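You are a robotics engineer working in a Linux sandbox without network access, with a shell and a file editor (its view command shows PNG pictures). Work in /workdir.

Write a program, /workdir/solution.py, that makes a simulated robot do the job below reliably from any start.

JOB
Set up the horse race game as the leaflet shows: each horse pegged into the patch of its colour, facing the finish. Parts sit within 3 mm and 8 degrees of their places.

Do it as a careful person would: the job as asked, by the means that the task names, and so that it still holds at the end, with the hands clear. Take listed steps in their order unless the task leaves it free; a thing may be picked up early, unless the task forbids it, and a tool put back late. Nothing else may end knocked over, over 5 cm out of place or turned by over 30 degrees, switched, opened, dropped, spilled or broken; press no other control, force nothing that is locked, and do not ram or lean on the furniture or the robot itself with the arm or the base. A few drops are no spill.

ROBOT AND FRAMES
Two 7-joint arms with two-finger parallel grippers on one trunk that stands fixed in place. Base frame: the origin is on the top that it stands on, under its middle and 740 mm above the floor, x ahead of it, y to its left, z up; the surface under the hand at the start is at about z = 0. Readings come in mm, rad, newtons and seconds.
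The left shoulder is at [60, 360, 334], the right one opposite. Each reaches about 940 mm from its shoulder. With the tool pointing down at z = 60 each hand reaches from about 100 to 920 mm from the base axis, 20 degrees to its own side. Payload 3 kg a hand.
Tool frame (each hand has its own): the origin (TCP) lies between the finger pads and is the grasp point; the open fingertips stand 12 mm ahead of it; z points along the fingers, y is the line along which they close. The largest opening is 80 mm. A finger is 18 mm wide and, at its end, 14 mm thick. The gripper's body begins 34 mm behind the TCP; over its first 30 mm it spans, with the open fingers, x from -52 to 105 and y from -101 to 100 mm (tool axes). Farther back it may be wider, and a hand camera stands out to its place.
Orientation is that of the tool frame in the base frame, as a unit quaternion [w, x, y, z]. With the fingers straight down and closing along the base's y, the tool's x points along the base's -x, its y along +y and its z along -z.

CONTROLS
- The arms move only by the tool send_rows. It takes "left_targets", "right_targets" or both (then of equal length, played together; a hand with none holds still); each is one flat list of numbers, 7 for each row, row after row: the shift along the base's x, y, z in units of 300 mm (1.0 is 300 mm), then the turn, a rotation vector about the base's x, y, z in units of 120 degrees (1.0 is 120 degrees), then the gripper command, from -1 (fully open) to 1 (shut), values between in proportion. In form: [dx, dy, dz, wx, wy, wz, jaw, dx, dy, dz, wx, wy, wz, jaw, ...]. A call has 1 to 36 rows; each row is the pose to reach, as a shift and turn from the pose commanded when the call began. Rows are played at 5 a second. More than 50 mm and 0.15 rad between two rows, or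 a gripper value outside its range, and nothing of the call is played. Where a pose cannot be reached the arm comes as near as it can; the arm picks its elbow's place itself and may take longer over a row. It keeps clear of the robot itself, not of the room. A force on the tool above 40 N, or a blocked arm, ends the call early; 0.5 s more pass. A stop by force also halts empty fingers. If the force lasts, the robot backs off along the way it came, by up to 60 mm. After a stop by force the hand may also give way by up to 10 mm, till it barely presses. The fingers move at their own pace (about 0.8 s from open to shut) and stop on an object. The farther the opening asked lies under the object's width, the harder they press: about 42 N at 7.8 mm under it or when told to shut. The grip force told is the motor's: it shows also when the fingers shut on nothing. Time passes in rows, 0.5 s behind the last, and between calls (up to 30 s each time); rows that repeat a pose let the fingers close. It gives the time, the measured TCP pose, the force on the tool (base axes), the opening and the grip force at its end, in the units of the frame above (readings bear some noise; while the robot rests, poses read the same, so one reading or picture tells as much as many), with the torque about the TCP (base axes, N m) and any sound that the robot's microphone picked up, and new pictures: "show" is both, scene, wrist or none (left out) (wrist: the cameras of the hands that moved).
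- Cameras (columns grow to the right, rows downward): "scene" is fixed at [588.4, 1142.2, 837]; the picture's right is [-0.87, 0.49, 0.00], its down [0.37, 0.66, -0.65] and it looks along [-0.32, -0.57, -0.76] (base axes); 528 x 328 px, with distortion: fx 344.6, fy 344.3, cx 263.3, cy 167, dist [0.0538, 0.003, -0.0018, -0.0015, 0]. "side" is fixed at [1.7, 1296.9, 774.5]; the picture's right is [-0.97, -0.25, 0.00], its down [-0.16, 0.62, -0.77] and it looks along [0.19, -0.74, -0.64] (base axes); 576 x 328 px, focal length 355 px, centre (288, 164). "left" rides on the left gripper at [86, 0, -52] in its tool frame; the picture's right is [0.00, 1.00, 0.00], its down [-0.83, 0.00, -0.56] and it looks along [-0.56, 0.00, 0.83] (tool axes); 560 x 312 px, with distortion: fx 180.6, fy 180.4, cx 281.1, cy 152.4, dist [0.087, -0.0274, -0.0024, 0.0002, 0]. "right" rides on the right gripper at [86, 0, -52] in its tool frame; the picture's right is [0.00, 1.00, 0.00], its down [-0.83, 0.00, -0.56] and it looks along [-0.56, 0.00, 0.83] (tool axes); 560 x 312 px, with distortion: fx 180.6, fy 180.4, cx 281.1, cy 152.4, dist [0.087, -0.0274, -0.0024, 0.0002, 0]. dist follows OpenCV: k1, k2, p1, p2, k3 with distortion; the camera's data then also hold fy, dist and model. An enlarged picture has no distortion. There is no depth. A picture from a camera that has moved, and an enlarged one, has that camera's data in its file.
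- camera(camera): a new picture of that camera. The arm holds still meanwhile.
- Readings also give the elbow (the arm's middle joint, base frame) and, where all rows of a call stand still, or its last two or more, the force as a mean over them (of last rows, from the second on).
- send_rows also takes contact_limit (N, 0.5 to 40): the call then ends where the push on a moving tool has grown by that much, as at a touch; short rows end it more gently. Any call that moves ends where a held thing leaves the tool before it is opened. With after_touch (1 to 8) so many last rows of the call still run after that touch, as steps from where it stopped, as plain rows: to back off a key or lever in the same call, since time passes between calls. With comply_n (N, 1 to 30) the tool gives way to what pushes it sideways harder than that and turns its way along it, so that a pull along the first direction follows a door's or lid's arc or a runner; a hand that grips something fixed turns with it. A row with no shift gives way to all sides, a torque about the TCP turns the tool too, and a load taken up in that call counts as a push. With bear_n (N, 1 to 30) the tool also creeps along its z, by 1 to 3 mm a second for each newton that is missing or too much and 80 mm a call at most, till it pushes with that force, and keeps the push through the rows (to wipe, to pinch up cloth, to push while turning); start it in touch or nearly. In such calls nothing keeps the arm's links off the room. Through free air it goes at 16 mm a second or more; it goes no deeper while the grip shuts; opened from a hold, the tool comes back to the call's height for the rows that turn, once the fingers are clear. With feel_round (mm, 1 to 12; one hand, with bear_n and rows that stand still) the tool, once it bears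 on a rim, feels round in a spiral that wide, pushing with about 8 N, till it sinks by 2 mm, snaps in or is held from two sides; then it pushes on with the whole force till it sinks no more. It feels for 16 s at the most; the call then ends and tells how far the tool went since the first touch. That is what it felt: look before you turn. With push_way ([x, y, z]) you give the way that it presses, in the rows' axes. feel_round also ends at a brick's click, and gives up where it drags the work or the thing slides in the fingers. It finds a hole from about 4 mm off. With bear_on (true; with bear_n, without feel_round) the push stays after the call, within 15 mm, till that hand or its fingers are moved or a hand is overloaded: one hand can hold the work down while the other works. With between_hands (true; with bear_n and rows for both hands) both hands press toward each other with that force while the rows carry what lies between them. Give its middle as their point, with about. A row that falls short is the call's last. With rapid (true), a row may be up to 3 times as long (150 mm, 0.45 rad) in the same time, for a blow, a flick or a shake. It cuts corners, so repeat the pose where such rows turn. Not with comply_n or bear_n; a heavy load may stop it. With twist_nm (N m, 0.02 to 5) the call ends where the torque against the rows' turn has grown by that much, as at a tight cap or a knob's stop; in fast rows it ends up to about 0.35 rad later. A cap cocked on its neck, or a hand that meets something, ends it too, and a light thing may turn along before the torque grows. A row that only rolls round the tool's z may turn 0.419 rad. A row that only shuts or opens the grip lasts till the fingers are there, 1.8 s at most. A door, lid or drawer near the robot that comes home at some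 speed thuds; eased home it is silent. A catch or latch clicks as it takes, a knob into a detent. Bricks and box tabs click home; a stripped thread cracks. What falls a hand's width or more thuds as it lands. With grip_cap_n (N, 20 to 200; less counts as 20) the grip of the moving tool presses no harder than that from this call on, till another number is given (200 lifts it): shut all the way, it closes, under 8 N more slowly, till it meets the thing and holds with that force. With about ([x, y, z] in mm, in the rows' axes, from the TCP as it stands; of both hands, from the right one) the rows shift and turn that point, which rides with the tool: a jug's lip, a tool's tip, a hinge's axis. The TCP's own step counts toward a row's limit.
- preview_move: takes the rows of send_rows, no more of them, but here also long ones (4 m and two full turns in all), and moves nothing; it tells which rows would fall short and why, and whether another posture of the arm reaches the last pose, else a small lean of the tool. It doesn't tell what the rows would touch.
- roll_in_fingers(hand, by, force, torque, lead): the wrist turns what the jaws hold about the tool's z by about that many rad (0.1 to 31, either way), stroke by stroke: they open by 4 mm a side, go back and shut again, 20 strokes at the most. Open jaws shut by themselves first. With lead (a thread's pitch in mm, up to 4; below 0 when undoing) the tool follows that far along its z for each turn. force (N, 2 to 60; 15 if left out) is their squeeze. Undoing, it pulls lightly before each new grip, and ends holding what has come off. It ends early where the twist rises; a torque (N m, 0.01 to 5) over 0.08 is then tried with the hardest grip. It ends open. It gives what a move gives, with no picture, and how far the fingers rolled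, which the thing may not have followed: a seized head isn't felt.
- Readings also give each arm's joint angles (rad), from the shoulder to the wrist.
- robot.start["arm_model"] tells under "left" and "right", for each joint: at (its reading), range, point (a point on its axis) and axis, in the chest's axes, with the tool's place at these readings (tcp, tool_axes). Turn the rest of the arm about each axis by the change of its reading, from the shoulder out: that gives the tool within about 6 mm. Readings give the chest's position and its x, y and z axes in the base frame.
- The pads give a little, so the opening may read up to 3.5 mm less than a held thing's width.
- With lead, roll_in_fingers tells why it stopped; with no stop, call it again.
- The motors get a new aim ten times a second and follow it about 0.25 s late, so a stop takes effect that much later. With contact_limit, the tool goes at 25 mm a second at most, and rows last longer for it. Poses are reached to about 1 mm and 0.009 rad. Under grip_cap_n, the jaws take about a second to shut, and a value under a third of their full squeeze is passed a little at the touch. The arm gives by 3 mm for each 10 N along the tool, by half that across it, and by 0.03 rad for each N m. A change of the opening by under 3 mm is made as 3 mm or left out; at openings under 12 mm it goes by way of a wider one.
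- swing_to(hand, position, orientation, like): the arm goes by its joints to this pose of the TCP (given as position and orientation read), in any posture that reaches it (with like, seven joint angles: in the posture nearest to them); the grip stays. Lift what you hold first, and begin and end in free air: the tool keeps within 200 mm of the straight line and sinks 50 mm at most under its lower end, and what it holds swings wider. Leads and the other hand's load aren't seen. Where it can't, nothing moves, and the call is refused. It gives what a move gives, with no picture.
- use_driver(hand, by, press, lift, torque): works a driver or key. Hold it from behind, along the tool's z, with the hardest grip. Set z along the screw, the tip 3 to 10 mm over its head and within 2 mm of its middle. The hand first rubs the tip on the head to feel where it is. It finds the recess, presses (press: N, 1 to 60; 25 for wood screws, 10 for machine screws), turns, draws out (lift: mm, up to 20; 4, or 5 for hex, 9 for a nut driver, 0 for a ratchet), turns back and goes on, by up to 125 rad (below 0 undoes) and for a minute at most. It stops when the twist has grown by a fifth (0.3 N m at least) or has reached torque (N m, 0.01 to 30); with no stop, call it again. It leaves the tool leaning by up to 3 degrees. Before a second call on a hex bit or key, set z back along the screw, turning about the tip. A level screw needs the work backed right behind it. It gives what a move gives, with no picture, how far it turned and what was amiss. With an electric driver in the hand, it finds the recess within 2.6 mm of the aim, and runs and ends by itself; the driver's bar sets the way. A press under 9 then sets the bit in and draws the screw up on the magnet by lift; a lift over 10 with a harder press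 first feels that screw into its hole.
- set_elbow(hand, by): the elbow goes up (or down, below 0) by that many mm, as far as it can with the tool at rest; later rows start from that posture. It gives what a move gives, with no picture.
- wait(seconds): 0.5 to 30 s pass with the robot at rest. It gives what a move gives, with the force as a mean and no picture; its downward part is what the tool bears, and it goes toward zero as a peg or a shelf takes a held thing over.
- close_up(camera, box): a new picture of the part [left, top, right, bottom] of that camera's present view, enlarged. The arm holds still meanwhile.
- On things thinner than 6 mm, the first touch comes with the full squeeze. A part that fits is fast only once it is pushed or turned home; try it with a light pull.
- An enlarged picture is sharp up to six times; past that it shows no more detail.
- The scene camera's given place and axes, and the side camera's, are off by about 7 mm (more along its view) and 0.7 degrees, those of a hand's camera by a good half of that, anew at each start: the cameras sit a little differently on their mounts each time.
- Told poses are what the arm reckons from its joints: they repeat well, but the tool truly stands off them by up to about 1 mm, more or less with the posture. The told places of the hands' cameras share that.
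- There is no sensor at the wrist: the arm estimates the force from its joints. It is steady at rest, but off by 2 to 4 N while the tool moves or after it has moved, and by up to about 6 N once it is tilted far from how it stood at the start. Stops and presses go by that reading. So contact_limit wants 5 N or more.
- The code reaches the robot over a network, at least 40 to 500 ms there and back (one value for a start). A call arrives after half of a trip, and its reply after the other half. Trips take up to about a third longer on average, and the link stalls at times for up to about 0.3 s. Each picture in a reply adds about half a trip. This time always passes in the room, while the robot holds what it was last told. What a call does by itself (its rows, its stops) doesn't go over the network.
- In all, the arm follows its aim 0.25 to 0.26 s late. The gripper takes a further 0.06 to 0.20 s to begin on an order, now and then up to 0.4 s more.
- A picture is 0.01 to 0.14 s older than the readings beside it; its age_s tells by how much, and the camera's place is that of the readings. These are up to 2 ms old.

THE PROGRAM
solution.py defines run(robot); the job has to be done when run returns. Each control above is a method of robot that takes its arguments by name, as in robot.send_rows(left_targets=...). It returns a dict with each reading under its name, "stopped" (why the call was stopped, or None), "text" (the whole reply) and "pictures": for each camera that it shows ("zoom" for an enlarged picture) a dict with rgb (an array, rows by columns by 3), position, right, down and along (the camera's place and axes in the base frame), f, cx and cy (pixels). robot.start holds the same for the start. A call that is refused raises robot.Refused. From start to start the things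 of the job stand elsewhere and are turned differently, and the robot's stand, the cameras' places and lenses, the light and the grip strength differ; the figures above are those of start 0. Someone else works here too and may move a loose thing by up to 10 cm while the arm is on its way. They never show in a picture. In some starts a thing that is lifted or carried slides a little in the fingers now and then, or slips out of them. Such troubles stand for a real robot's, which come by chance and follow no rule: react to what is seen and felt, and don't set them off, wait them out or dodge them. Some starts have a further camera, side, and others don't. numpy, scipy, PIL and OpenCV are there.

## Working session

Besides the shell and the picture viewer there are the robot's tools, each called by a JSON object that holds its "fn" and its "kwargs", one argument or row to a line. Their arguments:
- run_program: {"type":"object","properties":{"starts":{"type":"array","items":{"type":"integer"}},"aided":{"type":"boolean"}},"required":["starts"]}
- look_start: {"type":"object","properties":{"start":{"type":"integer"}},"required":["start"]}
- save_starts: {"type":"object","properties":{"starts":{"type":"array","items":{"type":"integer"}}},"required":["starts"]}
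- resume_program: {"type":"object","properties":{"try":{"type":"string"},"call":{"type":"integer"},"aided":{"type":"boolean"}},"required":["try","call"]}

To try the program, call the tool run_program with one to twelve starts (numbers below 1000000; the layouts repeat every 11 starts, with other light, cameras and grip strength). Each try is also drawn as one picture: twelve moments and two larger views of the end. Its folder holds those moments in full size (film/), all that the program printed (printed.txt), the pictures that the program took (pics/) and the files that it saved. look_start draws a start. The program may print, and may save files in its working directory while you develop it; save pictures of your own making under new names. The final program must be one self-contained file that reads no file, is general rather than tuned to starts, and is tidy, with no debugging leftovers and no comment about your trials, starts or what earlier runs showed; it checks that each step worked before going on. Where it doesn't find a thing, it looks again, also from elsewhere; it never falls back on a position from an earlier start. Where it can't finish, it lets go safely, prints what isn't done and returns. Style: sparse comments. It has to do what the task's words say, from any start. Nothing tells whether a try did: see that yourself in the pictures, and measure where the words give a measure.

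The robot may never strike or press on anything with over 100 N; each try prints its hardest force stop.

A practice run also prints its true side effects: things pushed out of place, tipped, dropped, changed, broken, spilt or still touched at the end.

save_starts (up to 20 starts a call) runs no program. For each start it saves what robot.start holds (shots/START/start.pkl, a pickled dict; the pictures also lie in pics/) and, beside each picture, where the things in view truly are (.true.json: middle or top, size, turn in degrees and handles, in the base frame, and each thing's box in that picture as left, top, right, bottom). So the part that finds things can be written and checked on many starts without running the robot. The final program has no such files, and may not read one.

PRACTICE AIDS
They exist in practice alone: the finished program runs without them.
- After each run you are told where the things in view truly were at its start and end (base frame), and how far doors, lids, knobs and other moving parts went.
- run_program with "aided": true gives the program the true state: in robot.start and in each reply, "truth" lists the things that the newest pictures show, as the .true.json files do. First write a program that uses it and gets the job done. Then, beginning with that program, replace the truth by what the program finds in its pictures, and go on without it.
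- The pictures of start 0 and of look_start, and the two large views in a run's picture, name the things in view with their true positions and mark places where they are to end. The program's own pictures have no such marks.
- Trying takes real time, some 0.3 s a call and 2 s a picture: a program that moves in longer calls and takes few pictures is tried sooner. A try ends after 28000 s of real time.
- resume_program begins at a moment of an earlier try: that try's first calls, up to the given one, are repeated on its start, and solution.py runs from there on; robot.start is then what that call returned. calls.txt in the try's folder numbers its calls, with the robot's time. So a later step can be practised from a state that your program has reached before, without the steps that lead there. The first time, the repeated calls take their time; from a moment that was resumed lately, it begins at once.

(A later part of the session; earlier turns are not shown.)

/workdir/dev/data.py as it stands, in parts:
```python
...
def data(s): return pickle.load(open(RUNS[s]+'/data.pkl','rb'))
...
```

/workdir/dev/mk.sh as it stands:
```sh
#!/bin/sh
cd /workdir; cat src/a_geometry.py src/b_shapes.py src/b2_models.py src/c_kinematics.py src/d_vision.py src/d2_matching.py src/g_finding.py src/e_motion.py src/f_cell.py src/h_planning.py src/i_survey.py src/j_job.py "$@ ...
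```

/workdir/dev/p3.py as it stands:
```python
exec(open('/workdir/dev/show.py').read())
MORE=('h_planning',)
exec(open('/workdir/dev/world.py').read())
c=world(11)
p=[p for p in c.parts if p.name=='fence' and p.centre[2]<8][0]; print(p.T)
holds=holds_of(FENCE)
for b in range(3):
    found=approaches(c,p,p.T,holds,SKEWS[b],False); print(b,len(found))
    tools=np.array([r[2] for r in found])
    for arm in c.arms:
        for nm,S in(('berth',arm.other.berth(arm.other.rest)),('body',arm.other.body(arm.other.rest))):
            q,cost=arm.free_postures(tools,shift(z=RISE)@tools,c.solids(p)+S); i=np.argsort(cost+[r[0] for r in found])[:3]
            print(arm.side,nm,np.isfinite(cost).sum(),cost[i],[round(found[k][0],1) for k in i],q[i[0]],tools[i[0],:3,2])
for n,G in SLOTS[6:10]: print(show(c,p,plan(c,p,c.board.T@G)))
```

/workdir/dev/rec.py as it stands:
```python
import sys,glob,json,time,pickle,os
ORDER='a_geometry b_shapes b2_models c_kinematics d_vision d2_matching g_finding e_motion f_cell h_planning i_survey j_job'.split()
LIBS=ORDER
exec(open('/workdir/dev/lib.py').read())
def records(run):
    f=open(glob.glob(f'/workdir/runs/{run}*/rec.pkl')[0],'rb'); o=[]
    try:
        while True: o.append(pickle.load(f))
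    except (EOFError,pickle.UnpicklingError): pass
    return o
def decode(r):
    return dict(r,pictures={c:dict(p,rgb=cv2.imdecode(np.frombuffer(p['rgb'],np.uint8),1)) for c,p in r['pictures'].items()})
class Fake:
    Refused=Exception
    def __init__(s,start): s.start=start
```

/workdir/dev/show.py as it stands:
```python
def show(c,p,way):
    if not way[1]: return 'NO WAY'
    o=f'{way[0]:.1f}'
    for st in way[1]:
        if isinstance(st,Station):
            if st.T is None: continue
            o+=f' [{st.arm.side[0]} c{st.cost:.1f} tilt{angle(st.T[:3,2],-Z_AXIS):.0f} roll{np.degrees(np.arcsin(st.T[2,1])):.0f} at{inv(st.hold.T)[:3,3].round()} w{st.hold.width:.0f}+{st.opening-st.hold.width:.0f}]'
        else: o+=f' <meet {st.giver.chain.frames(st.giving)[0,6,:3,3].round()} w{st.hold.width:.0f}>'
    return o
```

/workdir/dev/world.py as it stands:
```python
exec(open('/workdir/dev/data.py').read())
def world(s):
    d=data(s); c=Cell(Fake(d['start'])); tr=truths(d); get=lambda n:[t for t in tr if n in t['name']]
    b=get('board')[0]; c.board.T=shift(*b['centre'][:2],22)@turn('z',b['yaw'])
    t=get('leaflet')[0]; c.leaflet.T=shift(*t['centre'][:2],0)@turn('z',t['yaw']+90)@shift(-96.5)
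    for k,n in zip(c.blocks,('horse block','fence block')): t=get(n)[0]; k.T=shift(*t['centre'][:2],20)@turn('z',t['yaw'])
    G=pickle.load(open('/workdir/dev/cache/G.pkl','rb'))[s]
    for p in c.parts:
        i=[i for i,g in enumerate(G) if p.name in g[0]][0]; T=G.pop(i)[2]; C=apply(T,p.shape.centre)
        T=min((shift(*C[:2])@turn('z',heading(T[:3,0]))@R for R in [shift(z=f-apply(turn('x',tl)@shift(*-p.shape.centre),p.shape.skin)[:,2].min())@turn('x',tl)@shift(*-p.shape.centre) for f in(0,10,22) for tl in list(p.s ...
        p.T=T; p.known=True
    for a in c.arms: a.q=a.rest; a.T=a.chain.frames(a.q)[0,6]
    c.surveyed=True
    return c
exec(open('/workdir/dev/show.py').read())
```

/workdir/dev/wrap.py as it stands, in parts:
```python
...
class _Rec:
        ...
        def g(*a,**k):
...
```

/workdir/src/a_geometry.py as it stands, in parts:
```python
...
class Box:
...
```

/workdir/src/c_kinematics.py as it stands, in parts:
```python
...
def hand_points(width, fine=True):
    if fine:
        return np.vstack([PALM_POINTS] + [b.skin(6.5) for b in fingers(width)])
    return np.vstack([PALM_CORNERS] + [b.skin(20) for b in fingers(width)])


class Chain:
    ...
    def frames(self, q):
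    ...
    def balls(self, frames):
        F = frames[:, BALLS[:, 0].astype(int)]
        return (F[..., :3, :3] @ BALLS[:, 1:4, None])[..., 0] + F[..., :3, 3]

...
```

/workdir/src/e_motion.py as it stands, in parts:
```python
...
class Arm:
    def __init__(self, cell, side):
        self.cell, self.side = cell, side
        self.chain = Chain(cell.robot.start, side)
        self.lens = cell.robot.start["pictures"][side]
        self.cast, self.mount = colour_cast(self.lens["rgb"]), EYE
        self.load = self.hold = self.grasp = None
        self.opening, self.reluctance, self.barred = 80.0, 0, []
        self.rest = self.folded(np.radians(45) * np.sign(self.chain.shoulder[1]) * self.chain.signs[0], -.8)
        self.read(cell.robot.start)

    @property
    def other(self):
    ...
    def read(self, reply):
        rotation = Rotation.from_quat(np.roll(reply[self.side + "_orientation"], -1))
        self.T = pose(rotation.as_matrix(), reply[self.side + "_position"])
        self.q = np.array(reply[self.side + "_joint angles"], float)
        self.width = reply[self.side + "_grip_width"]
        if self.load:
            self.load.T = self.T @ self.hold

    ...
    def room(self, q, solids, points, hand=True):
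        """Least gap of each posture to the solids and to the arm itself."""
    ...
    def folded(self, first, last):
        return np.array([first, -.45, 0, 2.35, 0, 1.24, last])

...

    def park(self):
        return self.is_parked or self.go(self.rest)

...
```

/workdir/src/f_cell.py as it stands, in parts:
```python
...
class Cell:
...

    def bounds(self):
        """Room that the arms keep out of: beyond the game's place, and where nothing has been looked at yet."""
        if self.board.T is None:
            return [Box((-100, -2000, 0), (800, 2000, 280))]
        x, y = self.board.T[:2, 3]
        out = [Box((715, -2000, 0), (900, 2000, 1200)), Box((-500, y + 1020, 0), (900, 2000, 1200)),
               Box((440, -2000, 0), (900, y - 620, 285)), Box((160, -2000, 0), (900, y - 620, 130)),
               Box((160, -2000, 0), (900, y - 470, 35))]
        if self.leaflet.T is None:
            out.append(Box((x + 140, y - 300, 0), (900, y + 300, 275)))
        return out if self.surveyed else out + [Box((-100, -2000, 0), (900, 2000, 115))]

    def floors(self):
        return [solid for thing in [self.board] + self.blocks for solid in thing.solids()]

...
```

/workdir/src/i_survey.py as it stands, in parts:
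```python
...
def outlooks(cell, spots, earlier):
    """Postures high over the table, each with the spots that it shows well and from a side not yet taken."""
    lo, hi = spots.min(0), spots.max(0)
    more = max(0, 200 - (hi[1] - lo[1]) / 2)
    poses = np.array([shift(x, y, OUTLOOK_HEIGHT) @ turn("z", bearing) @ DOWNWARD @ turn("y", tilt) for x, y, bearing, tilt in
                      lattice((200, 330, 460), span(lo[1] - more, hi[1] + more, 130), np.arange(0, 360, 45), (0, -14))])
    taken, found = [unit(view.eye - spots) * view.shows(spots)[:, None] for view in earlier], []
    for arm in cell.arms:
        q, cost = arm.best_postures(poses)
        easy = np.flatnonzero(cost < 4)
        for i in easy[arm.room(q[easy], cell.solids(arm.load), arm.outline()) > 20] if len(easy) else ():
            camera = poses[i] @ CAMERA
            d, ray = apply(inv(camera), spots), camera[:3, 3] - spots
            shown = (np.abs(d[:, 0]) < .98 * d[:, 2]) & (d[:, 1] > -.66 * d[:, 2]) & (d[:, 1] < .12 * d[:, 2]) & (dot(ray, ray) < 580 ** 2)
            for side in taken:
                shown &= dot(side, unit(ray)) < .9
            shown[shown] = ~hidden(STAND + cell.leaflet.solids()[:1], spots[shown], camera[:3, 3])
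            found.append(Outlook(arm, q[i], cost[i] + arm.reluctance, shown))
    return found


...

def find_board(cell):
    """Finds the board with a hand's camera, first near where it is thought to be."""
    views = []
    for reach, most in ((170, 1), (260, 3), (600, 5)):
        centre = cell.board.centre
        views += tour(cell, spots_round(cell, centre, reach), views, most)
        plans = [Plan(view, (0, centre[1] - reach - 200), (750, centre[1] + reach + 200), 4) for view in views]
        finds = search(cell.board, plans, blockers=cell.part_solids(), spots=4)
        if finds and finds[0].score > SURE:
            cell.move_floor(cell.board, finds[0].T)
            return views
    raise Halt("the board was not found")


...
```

```bash
cd /workdir && cat > dev/p4.py <<'EOF'
MORE=('h_planning',)
exec(open('/workdir/dev/world.py').read())
for s in (11,1,2,3,4,5,6,7,19,9,10):
    d=data(s); st=d['start']; c=world(s); print(s,c.board.T[:2,3],st['left_position'],st['right_position'],np.round(st['left_joint angles'][0],2),np.round(st['right_joint angles'][0],2))
a=c.arms[0]
for h in (45,70,90,110):
    q=a.folded(np.radians(h)*a.chain.signs[0],-.8); print(h,a.chain.frames(q)[0,6,:3,3],a.chain.balls(a.chain.frames(q))[0,[2,3,7,8,14]].round())
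EOF
python3 dev/p4.py; python3 dev/r1.py 015_start3 2>&1 | cut -c1-260 | head -50
```

```text
11 [319. 469.] [68.5, 779.8, 326.5] [617.6, 64.1, 282.5] -1.52 0.59
1 [361. 276.] [191.9, 758.6, 311.1] [600.8, 44.4, 277.0] -0.94 0.99
2 [335. 180.] [395.5, 545.1, 311.6] [529.5, 38.8, 259.8] -0.53 0.63
3 [333.  36.] [455.0, 312.3, 321.8] [534.3, -89.6, 327.0] 0.09 0.43
4 [310. 385.] [68.4, 779.9, 317.1] [561.1, 16.9, 306.5] -1.54 0.57
5 [343. 383.] [67.9, 779.9, 298.9] [653.4, 11.0, 311.9] -1.55 0.5
6 [325. 272.] [68.6, 779.9, 275.0] [536.8, 42.0, 331.3] -1.56 0.63
7 [335. 380.] [401.8, 481.1, 308.3] [584.0, 76.6, 250.3] -0.34 0.62
19 [ 341. -512.] [601.7, -89.1, 336.0] [69.1, -780.0, 242.1] 0.63 -1.34
9 [339. 478.] [68.6, 779.9, 314.2] [548.2, 3.7, 263.4] -1.54 0.56
10 [318. -27.] [534.8, 167.2, 263.7] [588.5, -287.0, 270.6] -0.03 0.09
45 [353.7  653.5  401.49] [[  9. 411. 334.]
 [111. 309. 334.]
 [ 54. 276. 654.]
 [-23. 354. 654.]
 [291. 591. 608.]]
70 [202.11 750.08 401.49] [[ -8. 385. 334.]
 [128. 335. 334.]
 [ 90. 282. 654.]
 [-13. 319. 654.]
 [172. 667. 608.]]
90 [ 60.1  775.12 401.49] [[-12. 360. 334.]
 [132. 360. 334.]
 [115. 297. 654.]
 [  5. 297. 654.]
 [ 60. 687. 608.]]
110 [-81.91 750.08 401.49] [[ -8. 335. 334.]
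 [128. 385. 334.]
 [133. 319. 654.]
 [ 30. 282. 654.]
 [-52. 667. 608.]]
119 REF l [406. 712. 238.] [134. 138.  25. 134.  34.  25.] [-0.5 -0.1 -0.3  2.6 -1.2  0.4  0.1] tr 0.9
281 ok  r [ 59. 175.  92.] [73. 13. 25. 63. 13. 25.] [ 0.7  0.5  0.7  2.4 -0.6  0.2 -0.2] tr 0.4
287 ok  r [196. 157. 129.] [56. 80. 25. 51. 12. 25.] [ 0.6  0.4  0.7  2.3 -0.5  0.7 -1.8] tr 0.8
304 REF l [ 314. -271.  105.] [ 76. 100.  25.  76. 100.  25.] [ 1.1  0.8  0.1  1.4 -0.2  1.2 -0.3] tr 0.6
306 REF l [ 314. -271.  105.] [ 76. 100.  25.  76. 100.  25.] [ 1.1  0.8  0.1  1.4 -0.2  1.2 -0.3] tr 0.3
375 REF l [  91. -103.   89.] [92. 28. 25. 89. 28. 25.] [ 1.4  0.2  0.1  2.5 -0.1  0.4 -3.1] tr 1.1
377 REF l [  91. -103.   89.] [92. 28. 25. 89. 28. 25.] [ 1.4  0.2  0.1  2.5 -0.1  0.4 -3.1] tr 0.5
379 REF l [  91. -103.   89.] [92. 28. 25. 89. 28. 25.] [ 1.4  0.2  0.1  2.5 -0.1  0.4 -3.1] tr 0.3
388 REF l [202. 156. 144.] [134. 122.  25. 134. 102.  25.] [-0.6  0.2  1.7  2.7  2.8 -0.5 -0.1] tr 1.1
389 REF l [291.  55. 140.] [134. 118.  25. 134. 102.  25.] [-0.2  0.2  1.4  2.6  2.  -0.3 -0.8] tr 0.6
402 REF l [ 134. -206.   89.] [23. 18. 25. 23. 18. 25.] [1.2 0.5 0.2 2.1 0.3 0.6 1.2] tr 1.5
404 REF l [ 134. -206.   89.] [23. 18. 25. 23. 18. 25.] [1.2 0.5 0.2 2.1 0.3 0.6 1.2] tr 0.7
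406 REF l [ 134. -206.   89.] [23. 18. 25. 23. 18. 25.] [1.2 0.5 0.2 2.1 0.3 0.6 1.2] tr 0.4
408 REF l [ 134. -206.   89.] [23. 18. 25. 23. 18. 25.] [1.2 0.5 0.2 2.1 0.3 0.6 1.2] tr 0.2
     left hand would fall short: row 19, 20, 21, 22, 23, 24 (row 19: the arm would meet the robot's body; short by 5.0 mm and 0.017 rad; no clear posture reaches the last pose from here; it does with the tool turned by [-0.244, 0.0, 0.07] rad about the base ax
411 REF l [ 134. -206.   89.] [23. 19. 25. 23. 19. 25.] [ 1.2  0.5  0.2  2.1  0.3  0.6 -2. ] tr 1.5
415 REF l [ 134. -206.   89.] [23. 19. 25. 23. 19. 25.] [ 1.2  0.5  0.2  2.1  0.3  0.6 -2. ] tr 0.7
417 REF l [ 134. -206.   89.] [23. 19. 25. 23. 19. 25.] [ 1.2  0.5  0.2  2.1  0.3  0.6 -2. ] tr 0.4
419 REF l [ 134. -206.   89.] [23. 19. 25. 23. 19. 25.] [ 1.2  0.5  0.2  2.1  0.3  0.6 -2. ] tr 0.2
     left hand would fall short: row 19, 20, 21 (row 19: the arm would meet the robot's body; short by 3.0 mm and 0.017 rad; no clear posture reaches the last pose from here; it does with the tool turned by [-0.244, 0.0, 0.07] rad about the base axes)
422 REF l [ 134. -206.   89.] [23. 18. 25. 23. 17. 25.] [ 0.8  0.6  0.6  2.1 -0.1  0.6  1.4] tr 1.5
424 REF l [ 134. -206.   89.] [23. 18. 25. 23. 17. 25.] [ 0.8  0.6  0.6  2.1 -0.1  0.6  1.4] tr 0.7
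425 ok  l [ 161. -200.  119.] [35. 33. 25. 23. 33. 25.] [0.8 0.5 0.5 2.1 0.  0.7 0.6] tr 0.4
426 REF l [ 134. -206.   89.] [23. 18. 25. 23. 17. 25.] [ 0.8  0.6  0.6  2.1 -0.1  0.6  1.4] tr 0.4
     left hand would fall short: row 9, 10, 11, 12, 13, 14, 15, 16, 17, 18, 19, 20, 21, 22, 23 (row 9: the arm would meet the robot's body; short by 5.0 mm and 0.07 rad; no clear posture reaches the last pose from here; it does with the tool turned by [-0.244,
429 REF l [ 134. -206.   89.] [23. 19. 25. 23. 19. 25.] [ 0.8  0.6  0.6  2.1 -0.1  0.6 -1.8] tr 1.2
431 REF l [ 134. -206.   89.] [23. 19. 25. 23. 19. 25.] [ 0.8  0.6  0.6  2.1 -0.1  0.6 -1.8] tr 0.6
     left hand would fall short: row 28, 29, 30, 31 (row 28: the arm would meet the robot's body; short by 1.0 mm and 0.087 rad; no clear posture reaches the last pose from here; it does with the tool turned by [-0.175, 0.192, 0.052] rad about the base axes)
433 REF l [ 134. -206.   89.] [23. 19. 25. 23. 19. 25.] [ 0.8  0.6  0.6  2.1 -0.1  0.6 -1.8] tr 0.6
     left hand would fall short: row 28, 29, 30, 31 (row 28: the arm would meet the robot's body; short by 1.0 mm and 0.087 rad; no clear posture reaches the last pose from here; it does with the tool turned by [-0.175, 0.192, 0.052] rad about the base axes)
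437 REF l [ 134. -206.   89.] [23. 18. 25. 23. 15. 25.] [ 1.8  0.5 -0.4  2.1  0.7  0.8  0.9] tr 0.6
438 REF l [ 134. -190.   87.] [26. 22. 25. 26. 22. 25.] [ 1.5  0.5 -0.1  2.1  0.5  0.8  0.6] tr 0.3
     left hand would fall short: row 8, 9, 10, 11, 12, 13, 14, 15, 16, 17, 18, 19, 20, 21, 22, 23, 24, 25, 26, 27, 28, 29, 30 (row 8: the arm would meet the robot's body; short by 4.0 mm and 0.052 rad; no clear posture reaches the last pose from here; it does 
440 REF l [ 134. -190.  132.] [22. 26. 25. 22. 26. 25.] [ 1.5  0.4 -0.1  2.1  0.4  0.9  0.6] tr 0.4
443 REF l [ 134. -206.   89.] [23. 18. 25. 21. 15. 25.] [ 1.8  0.5 -0.4  2.1  0.7  0.8  0.9] tr 0.6
444 REF l [ 130. -195.  101.] [23. 18. 25. 21. 18. 25.] [ 1.5  0.5 -0.1  2.1  0.5  0.8  0.8] tr 0.3
     left hand would fall short: row 11, 12, 13, 14, 15, 16, 17, 18, 19, 20, 21, 22, 23, 24 (row 11: the arm would meet the robot's body; short by 4.0 mm and 0.035 rad; no clear posture reaches the last pose from here; it does with the tool turned by [-0.244, 
447 REF l [ 134. -206.   89.] [23. 19. 25. 22. 19. 25.] [ 1.8  0.5 -0.4  2.1  0.7  0.8 -2.3] tr 1.5
448 ok  l [ 130. -194.  145.] [20. 70. 25. 15. 24. 25.] [ 1.5  0.4 -0.1  2.1  0.4  0.9 -0.7] tr 0.7
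449 REF l [ 134. -206.   89.] [23. 19. 25. 19. 19. 25.] [ 1.8  0.5 -0.4  2.1  0.7  0.8 -2.3] tr 0.8
450 REF l [ 128. -199.  113.] [21. 64. 25. 19. 64. 25.] [ 1.6  0.4 -0.2  2.1  0.6  0.8 -1.5] tr 0.4
453 REF l [ 134. -206.   89.] [23. 19. 25. 23. 19. 25.] [ 1.8  0.5 -0.4  2.1  0.7  0.8 -2.3] tr 0.5
454 REF l [ 130. -199.   93.] [25. 47. 25. 23. 47. 25.] [ 1.6  0.5 -0.2  2.1  0.5  0.8 -1.8] tr 0.2
457 REF l [ 134. -206.   89.] [23. 19. 25. 23. 19. 25.] [ 1.8  0.5 -0.4  2.1  0.7  0.8 -2.3] tr 0.5
458 REF l [ 131. -198.   81.] [25. 35. 25. 24. 35. 25.] [ 1.5  0.5 -0.1  2.1  0.5  0.7 -2. ] tr 0.3
461 REF l [ 134. -206.   89.] [23. 19. 25. 23. 19. 25.] [ 1.8  0.5 -0.4  2.1  0.7  0.8 -2.3] tr 0.6
462 REF l [ 133. -196.   75.] [26. 29. 25. 25. 29. 25.] [ 1.5  0.5 -0.1  2.1  0.5  0.7 -2.1] tr 0.3
     left hand would fall short: row 6, 7, 8, 9, 10, 11, 12, 13, 14, 15, 16, 17, 18, 19, 20, 21, 22, 23, 24 (row 6: the arm would meet the robot's body; short by 3.0 mm and 0.017 rad; no clear posture reaches the last pose from here; it does with the tool turn
464 ok  l [548. 187. 264.] [134. 138.  25.  25.  35.  25.] [ 0.2  0.   0.1  2.2  0.2  1.  -1.3] tr 1.0
```

```bash
cd /workdir && ls shots | head -40; python3 - <<'EOF'
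import cv2,numpy as np,glob
ims=[]
for s in (8,19,3,10):
    fs=sorted(glob.glob(f'shots/{s}/pics/*.png'))
    print(s,fs)
    for f in fs:
        if 'scene' in f or 'side' in f or 'left' in f: ims.append(cv2.resize(cv2.imread(f),(528,328)))
while len(ims)%3: ims.append(ims[0]*0)
cv2.imwrite('dev/g.png',np.vstack([np.hstack(ims[i:i+3]) for i in range(0,len(ims),3)]))
EOF
```

```text
0
1
10
2
3
4
5
6
7
8
9
8 ['shots/8/pics/000_left.png', 'shots/8/pics/000_right.png', 'shots/8/pics/000_scene.png', 'shots/8/pics/000_side.png']
19 []
3 ['shots/3/pics/000_left.png', 'shots/3/pics/000_right.png', 'shots/3/pics/000_scene.png', 'shots/3/pics/000_side.png']
10 ['shots/10/pics/000_left.png', 'shots/10/pics/000_right.png', 'shots/10/pics/000_scene.png', 'shots/10/pics/000_side.png']
```

View /workdir/dev/g.png

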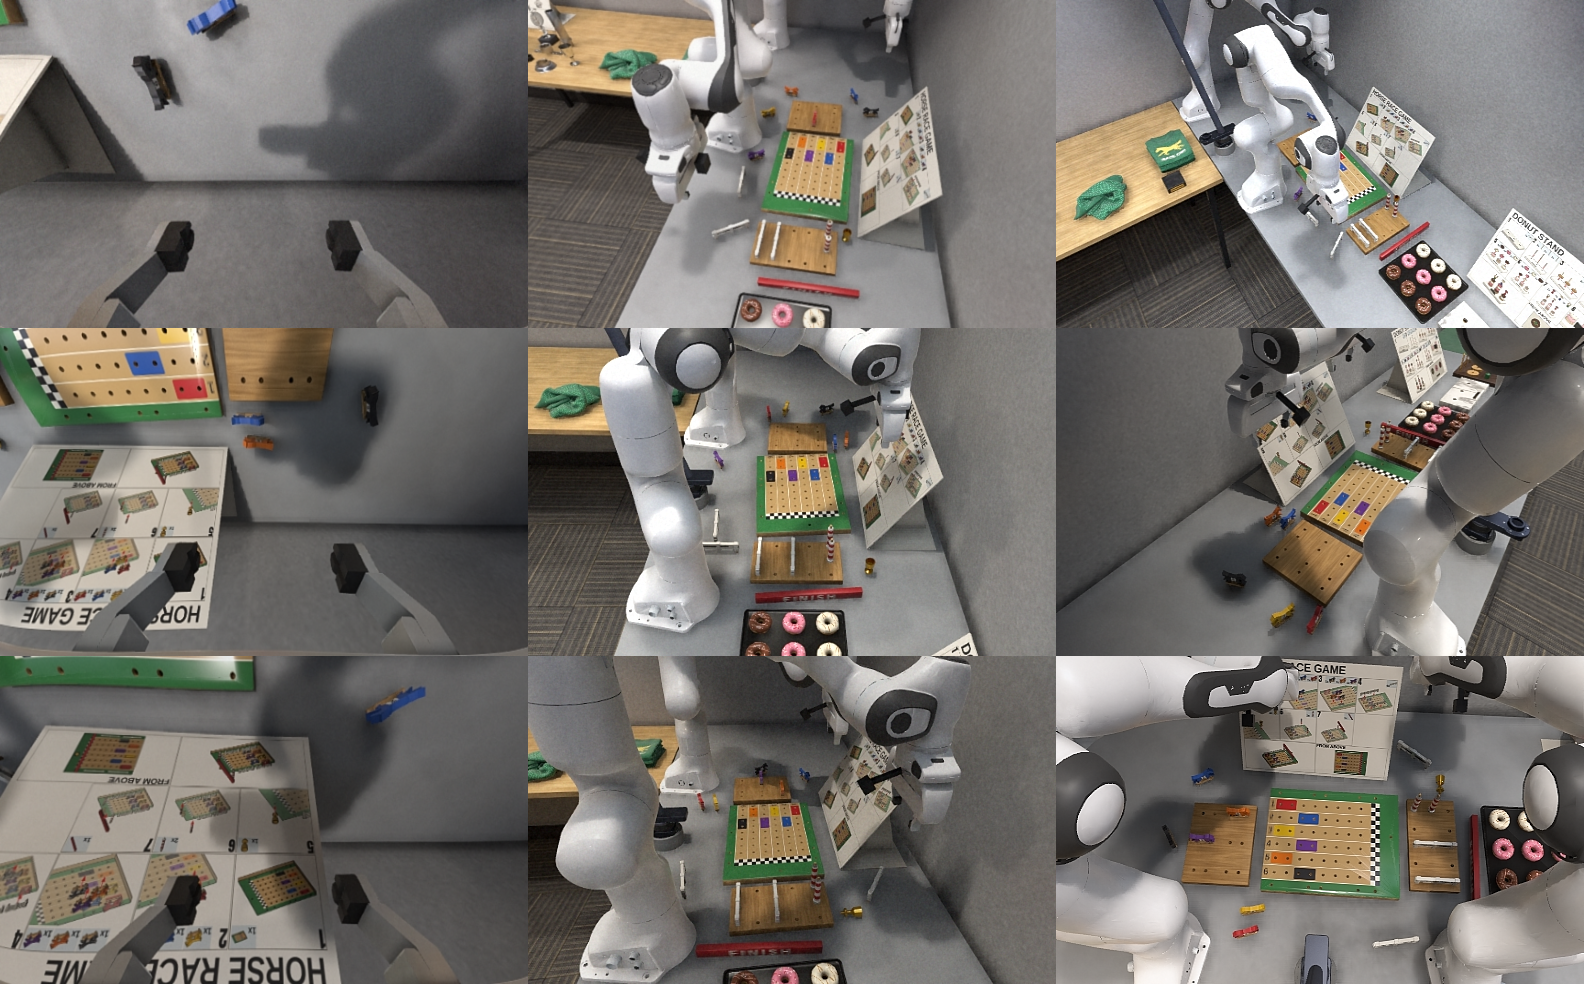

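```bash
cd /workdir && python3 - <<'EOF'
def sub(path, old, new, count=1):
    s=open(path).read(); assert old in s, (path, old); open(path,'w').write(s.replace(old,new,count))
M='src/e_motion.py'; C='src/f_cell.py'; I='src/i_survey.py'
sub(M,'''        self.rest = self.folded(np.radians(45) * np.sign(self.chain.shoulder[1]) * self.chain.signs[0], -.8)
        self.read(cell.robot.start)
''','''        self.read(cell.robot.start)
        self.rest = self.q
''')
sub(M,'''    def park(self):''','''    def choose_rest(self):
        """Folded, and turned as far outwards as the room allows."""
        outward = np.sign(self.chain.shoulder[1]) * self.chain.signs[0]
        options = np.array([self.folded(outward * a, -.8) for a in np.radians([-20, 0, 20, 45, 70, 90])])
        free = self.room(options, self.cell.bounds(), hand_points(80, fine=False)) > 20
        self.rest = options[np.flatnonzero(free).max(initial=0)]

    def park(self):''')
s=open(C).read(); a=s.index('    def bounds('); b=s.index('    def floors(')
s=s[:a]+'''    def bounds(self):
        """Room that the arms keep out of: the walls, the next game, and where nothing has been looked at yet."""
        wall = self.board.T[1, 3] + 1020 if self.board.known else max(510, self.robot.start["left_position"][1] + 140)
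        out = [Box((715, -2000, 0), (900, 2000, 1200)), Box((-500, wall, 0), (900, 2000, 1200))]
        if self.board.T is None:
            return out + [Box((-100, -2000, 0), (800, 2000, 280))]
        x, y = self.board.T[:2, 3]
        out += [Box((440, -2000, 0), (900, y - 620, 285)), Box((160, -2000, 0), (900, y - 620, 130)),
                Box((160, -2000, 0), (900, y - 470, 35))]
        if self.leaflet.T is None:
            out.append(Box((x + 140, y - 300, 0), (900, y + 300, 275)))
        return out if self.surveyed else out + [Box((-100, -2000, 0), (900, 2000, 115))]

'''+s[b:]
open(C,'w').write(s)
sub(I,'''    for arm in cell.arms:
        arm.park()
    if glimpse''','''    for arm in cell.arms:
        arm.choose_rest()
        arm.park()
    if glimpse''')
sub(I,'''        find_board(cell)
        near, far''','''        find_board(cell)
        for arm in cell.arms:
            arm.choose_rest()
        near, far''')
sub('dev/world.py',"for a in c.arms: a.q=a.rest;","c.board.known=True\n    for a in c.arms: a.choose_rest(); a.q=a.rest;")
EOF
python3 dev/p3.py; cat > dev/p4.py <<'EOF'
MORE=('h_planning',)
exec(open('/workdir/dev/world.py').read())
for s in (11,1,2,3,4,5,6,7,19,9,10):
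    c=world(s); a=[np.degrees(a.rest[0]).round() for a in c.arms]; c.board.known=False; T=c.board.T; c.board.T=None
    for x in c.arms: x.choose_rest()
    print(s,T[:2,3],a,[np.degrees(a.rest[0]).round() for a in c.arms])
EOF
python3 dev/p4.py
```

```text
[[  0.61  -0.     0.79 102.31]
 [  0.79   0.    -0.61 227.96]
 [  0.     1.     0.     5.  ]
 [  0.     0.     0.     1.  ]]
0 2
left berth 0 [inf inf] [np.float64(0.7), np.float64(0.7)] [nan nan nan nan nan nan nan] [ 0. -0. -1.]
left body 0 [inf inf] [np.float64(0.7), np.float64(0.7)] [nan nan nan nan nan nan nan] [ 0. -0. -1.]
right berth 2 [5.24 5.24] [np.float64(0.7), np.float64(0.7)] [ 1.44  0.61  0.05  2.15 -0.07  0.38 -2.5 ] [-0. -0. -1.]
right body 2 [4.14 4.14] [np.float64(0.7), np.float64(0.7)] [ 1.44  0.61  0.05  2.15 -0.07  0.38 -2.5 ] [-0. -0. -1.]
1 2
left berth 0 [inf inf] [np.float64(0.7), np.float64(0.7)] [nan nan nan nan nan nan nan] [ 0. -0. -1.]
left body 0 [inf inf] [np.float64(0.7), np.float64(0.7)] [nan nan nan nan nan nan nan] [ 0. -0. -1.]
right berth 2 [5.24 5.24] [np.float64(0.7), np.float64(0.7)] [ 1.44  0.61  0.05  2.15 -0.07  0.38 -2.5 ] [-0. -0. -1.]
right body 2 [4.14 4.14] [np.float64(0.7), np.float64(0.7)] [ 1.44  0.61  0.05  2.15 -0.07  0.38 -2.5 ] [-0. -0. -1.]
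2 4
left berth 0 [inf inf inf] [np.float64(0.7), np.float64(0.7), np.float64(2.6)] [nan nan nan nan nan nan nan] [ 0. -0. -1.]
left body 0 [inf inf inf] [np.float64(0.7), np.float64(0.7), np.float64(2.6)] [nan nan nan nan nan nan nan] [ 0. -0. -1.]
right berth 4 [5.24 5.24 5.55] [np.float64(0.7), np.float64(0.7), np.float64(2.6)] [ 1.44  0.61  0.05  2.15 -0.07  0.38 -2.5 ] [-0. -0. -1.]
right body 4 [4.14 4.14 4.15] [np.float64(0.7), np.float64(0.7), np.float64(2.6)] [ 1.44  0.61  0.05  2.15 -0.07  0.38 -2.5 ] [-0. -0. -1.]
12.9 [r c5.9 tilt0 roll0 at[27. -8. 18.] w20+14] <meet [492. 352. 188.] w8> [l c0.4 tilt15 roll0 at[24.  0. 19.] w8+7]
13.0 [r c5.9 tilt0 roll0 at[27. -8. 18.] w20+14] <meet [492. 352. 188.] w8> [l c0.5 tilt15 roll0 at[24.  0. 19.] w8+7]
14.5 [r c5.9 tilt0 roll0 at[-27.   8.  18.] w20+14] <meet [398. 363. 190.] w10> [l c1.1 tilt45 roll0 at[ 0.  0. 25.] w10+7]
16.2 [r c5.9 tilt0 roll0 at[27. -8. 18.] w20+14] <meet [479. 350. 179.] w8> [l c2.6 tilt45 roll0 at[27.  0. 28.] w8+7]
11 [319. 469.] [np.float64(-90.0), np.float64(-90.0)] [np.float64(-90.0), np.float64(-90.0)]
1 [361. 276.] [np.float64(-90.0), np.float64(-90.0)] [np.float64(-90.0), np.float64(-90.0)]
2 [335. 180.] [np.float64(-90.0), np.float64(-90.0)] [np.float64(-20.0), np.float64(-90.0)]
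3 [333.  36.] [np.float64(-90.0), np.float64(-90.0)] [np.float64(20.0), np.float64(-90.0)]
4 [310. 385.] [np.float64(-90.0), np.float64(-90.0)] [np.float64(-90.0), np.float64(-90.0)]
5 [343. 383.] [np.float64(-90.0), np.float64(-90.0)] [np.float64(-90.0), np.float64(-90.0)]
6 [325. 272.] [np.float64(-90.0), np.float64(-90.0)] [np.float64(-90.0), np.float64(-90.0)]
7 [335. 380.] [np.float64(-90.0), np.float64(-90.0)] [np.float64(-0.0), np.float64(-90.0)]
19 [ 341. -512.] [np.float64(20.0), np.float64(-90.0)] [np.float64(20.0), np.float64(-90.0)]
9 [339. 478.] [np.float64(-90.0), np.float64(-90.0)] [np.float64(-90.0), np.float64(-90.0)]
10 [318. -27.] [np.float64(-90.0), np.float64(-90.0)] [np.float64(20.0), np.float64(-90.0)]
```

```bash
cd /workdir && dev/mk.sh dev/wrap.py
```

```text
(no output)
```

{"fn": "run_program", "kwargs": {
  "starts": [0,8],
  "aided": true
}}

```text
start 0: the program ran to its end; ended at 1327 s after 732 calls; force stops 0; side effects: none; picture: runs/017_start0/film.png
truly, at the start (base frame, mm): race track board middle [319.0, 469.0, 11.0], turned -92.0 degrees; red horse middle [503.0, 848.0, 25.0], turned -177.0 degrees; blue horse middle [320.0, 925.0, 25.0], turned -27.0 degrees; yellow horse middle [109.0, 737.0, 25.0], turned 20.0 degrees; purple horse middle [131.0, 869.0, 25.0], turned -136.0 degrees; orange horse middle [459.0, 687.0, 25.0], turned -16.0 degrees; black horse middle [57.0, 604.0, 25.0], turned -25.0 degrees; white fence middle [112.0, 222.0, 5.0], turned 52.0 degrees; white fence middle [79.0, 110.0, 20.0], turned 110.0 degrees; white fence middle [359.0, 203.0, 30.0], turned -90.0 degrees; white fence middle [122.0, 536.0, 20.0], turned 86.0 degrees; striped post middle [459.0, 251.0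, 58.0], turned -90.0 degrees; striped post middle [459.0, 203.0, 58.0], turned -90.0 degrees; little gold cup middle [459.0, 155.0, 35.0], turned -90.0 degrees; finish beam middle [349.0, 103.0, 13.0], turned -95.0 degrees; vanilla ring donut middle [399.0, 14.0, 18.0], turned -82.0 degrees
truly, at the end (base frame, mm): race track board middle [318.0, 467.0, 11.0], turned -92.0 degrees; red horse middle [412.0, 596.0, 37.0], turned -92.0 degrees; blue horse middle [375.0, 533.0, 37.0], turned -92.0 degrees; yellow horse middle [341.0, 598.0, 37.0], turned -92.0 degrees; purple horse middle [302.0, 536.0, 37.0], turned -92.0 degrees; orange horse middle [269.0, 601.0, 37.0], turned -92.0 degrees; black horse middle [231.0, 538.0, 37.0], turned -92.0 degrees; white fence middle [112.0, 222.0, 5.0], turned 52.0 degrees; white fence middle [199.0, 575.0, 32.0], turned -92.0 degrees; white fence middle [439.0, 439.0, 32.0], turned 88.0 degrees; white fence middle [444.0, 567.0, 32.0], turned -92.0 degrees; striped post middle [436.0, 347.0, 60.0], turned -96.0 degrees; striped post middle [192.0, 356.0, 60.0], turned -77.0 degrees; little gold cup middle [331.0, 309.0, 37.0], turned -73.0 degrees; finish beam middle [314.0, 351.0, 110.0], turned 88.0 degrees
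Setback: the yellow horse slipped out
Setback: the left arm has no way there
Setback: the left arm has no way there
Setback: the left arm has no way there
Setback: the fence slipped out
Setback: the right arm has no way there
Setback: the right arm has no way there
Setback: the right arm has no way there
Setback: the right arm has no way there
Setback: the right arm has no way there
Setback: the right arm has no way there
Setback: the board was not where it had been
Setback: the right arm has no way there
Setback: the right arm has no way there
Setback: the right arm has no way there
Setback: the right arm has no way there
Setback: the right arm has no way there
Setback: the right arm has no way there
Setback: the right arm has no way there
Setback: the right arm has no way there
Setback: the right arm has no way there
Setback: the right arm has no way there
Not set up: fence, beam

start 8: the program crashed; ended at 6390 s after 4709 calls; force stops 1, the hardest at 44 N; side effects: rg fence3 is still touched; picture: runs/017_start8/film.png
truly, at the start (base frame, mm): race track board middle [341.0, -512.0, 11.0], turned -92.0 degrees; red horse middle [325.0, -263.0, 35.0], turned -90.0 degrees; blue horse middle [475.0, -77.0, 25.0], turned -66.0 degrees; yellow horse middle [137.0, -238.0, 25.0], turned 24.0 degrees; purple horse middle [138.0, -473.0, 25.0], turned -153.0 degrees; orange horse middle [206.0, -82.0, 25.0], turned -10.0 degrees; black horse middle [544.0, -174.0, 25.0], turned -173.0 degrees; white fence middle [225.0, -798.0, 30.0], turned -90.0 degrees; white fence middle [270.0, -798.0, 30.0], turned -90.0 degrees; white fence middle [116.0, -595.0, 20.0], turned -84.0 degrees; white fence middle [130.0, -774.0, 20.0], turned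 31.0 degrees; striped post middle [415.0, -750.0, 58.0], turned -90.0 degrees; striped post middle [415.0, -798.0, 58.0], turned -90.0 degrees; little gold cup middle [469.0, -748.0, 25.0], turned -119.0 degrees; finish beam middle [375.0, -908.0, 13.0], turned -89.0 degrees; fence block middle [325.0, -798.0, 10.0], turned -90.0 degrees
truly, at the end (base frame, mm): race track board middle [341.0, -513.0, 11.0], turned -92.0 degrees; red horse middle [435.0, -384.0, 37.0], turned -92.0 degrees; blue horse middle [397.0, -447.0, 37.0], turned -92.0 degrees; yellow horse middle [363.0, -381.0, 37.0], turned -91.0 degrees; purple horse middle [325.0, -444.0, 37.0], turned -92.0 degrees; orange horse middle [677.0, -272.0, 23.0], turned 114.0 degrees; black horse middle [253.0, -442.0, 37.0], turned -91.0 degrees; white fence middle [218.0, -533.0, 32.0], turned -92.0 degrees; white fence middle [462.0, -541.0, 32.0], turned 88.0 degrees; white fence middle [466.0, -412.0, 32.0], turned -92.0 degrees; white fence middle [249.0, -423.0, 127.0], turned -101.0 degrees; striped post middle [459.0, -632.0, 60.0], turned -137.0 degrees; striped post middle [216.0, -625.0, 60.0], turned 73.0 degrees; little gold cup middle [354.0, -671.0, 37.0], turned -136.0 degrees; finish beam middle [338.0, -629.0, 110.0], turned -91.0 degrees; horse block middle [325.0, -220.0, 10.0], turned -90.0 degrees
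^^^^^^^^^^^^^^^^^^^^^^^^^^^^^^^^^^^^^^^^^^^^^^^^^^^^^^^^^^^^
  File "solution.py", line 1916, in log
    def log(*a): print(f'{R.n:4d} {R.t:6.1f} {time.process_time()-t0:4.0f}',*a,file=file,flush=True)
                 ~~~~~^^^^^^^^^^^^^^^^^^^^^^^^^^^^^^^^^^^^^^^^^^^^^^^^^^^^^^^^^^^^^^^^^^^^^^^^^^^^^^
    return array2string(a, max_line_width, precision, suppress_small, ' ', "")
    return _array2string(a, options, separator, prefix)
    return f(self, *args, **kwargs)
    format_function = _get_format_function(data, **options)
    return formatdict['float']()
           ~~~~~~~~~~~~~~~~~~~^^
    'float': lambda: FloatingFormat(
                     ~~~~~~~~~~~~~~^
        data, precision, floatmode, suppress, sign, legacy=legacy),
        ^^^^^^^^^^^^^^^^^^^^^^^^^^^^^^^^^^^^^^^^^^^^^^^^^^^^^^^^^^
    self.fillFormat(data)
    ~~~~~~~~~~~~~~~^^^^^^
    max_val = np.max(abs_non_zero)
    return _wrapreduction(a, np.maximum, 'max', axis, None, out,
                          keepdims=keepdims, initial=initial, where=where)
RecursionError: maximum recursion depth exceeded
```

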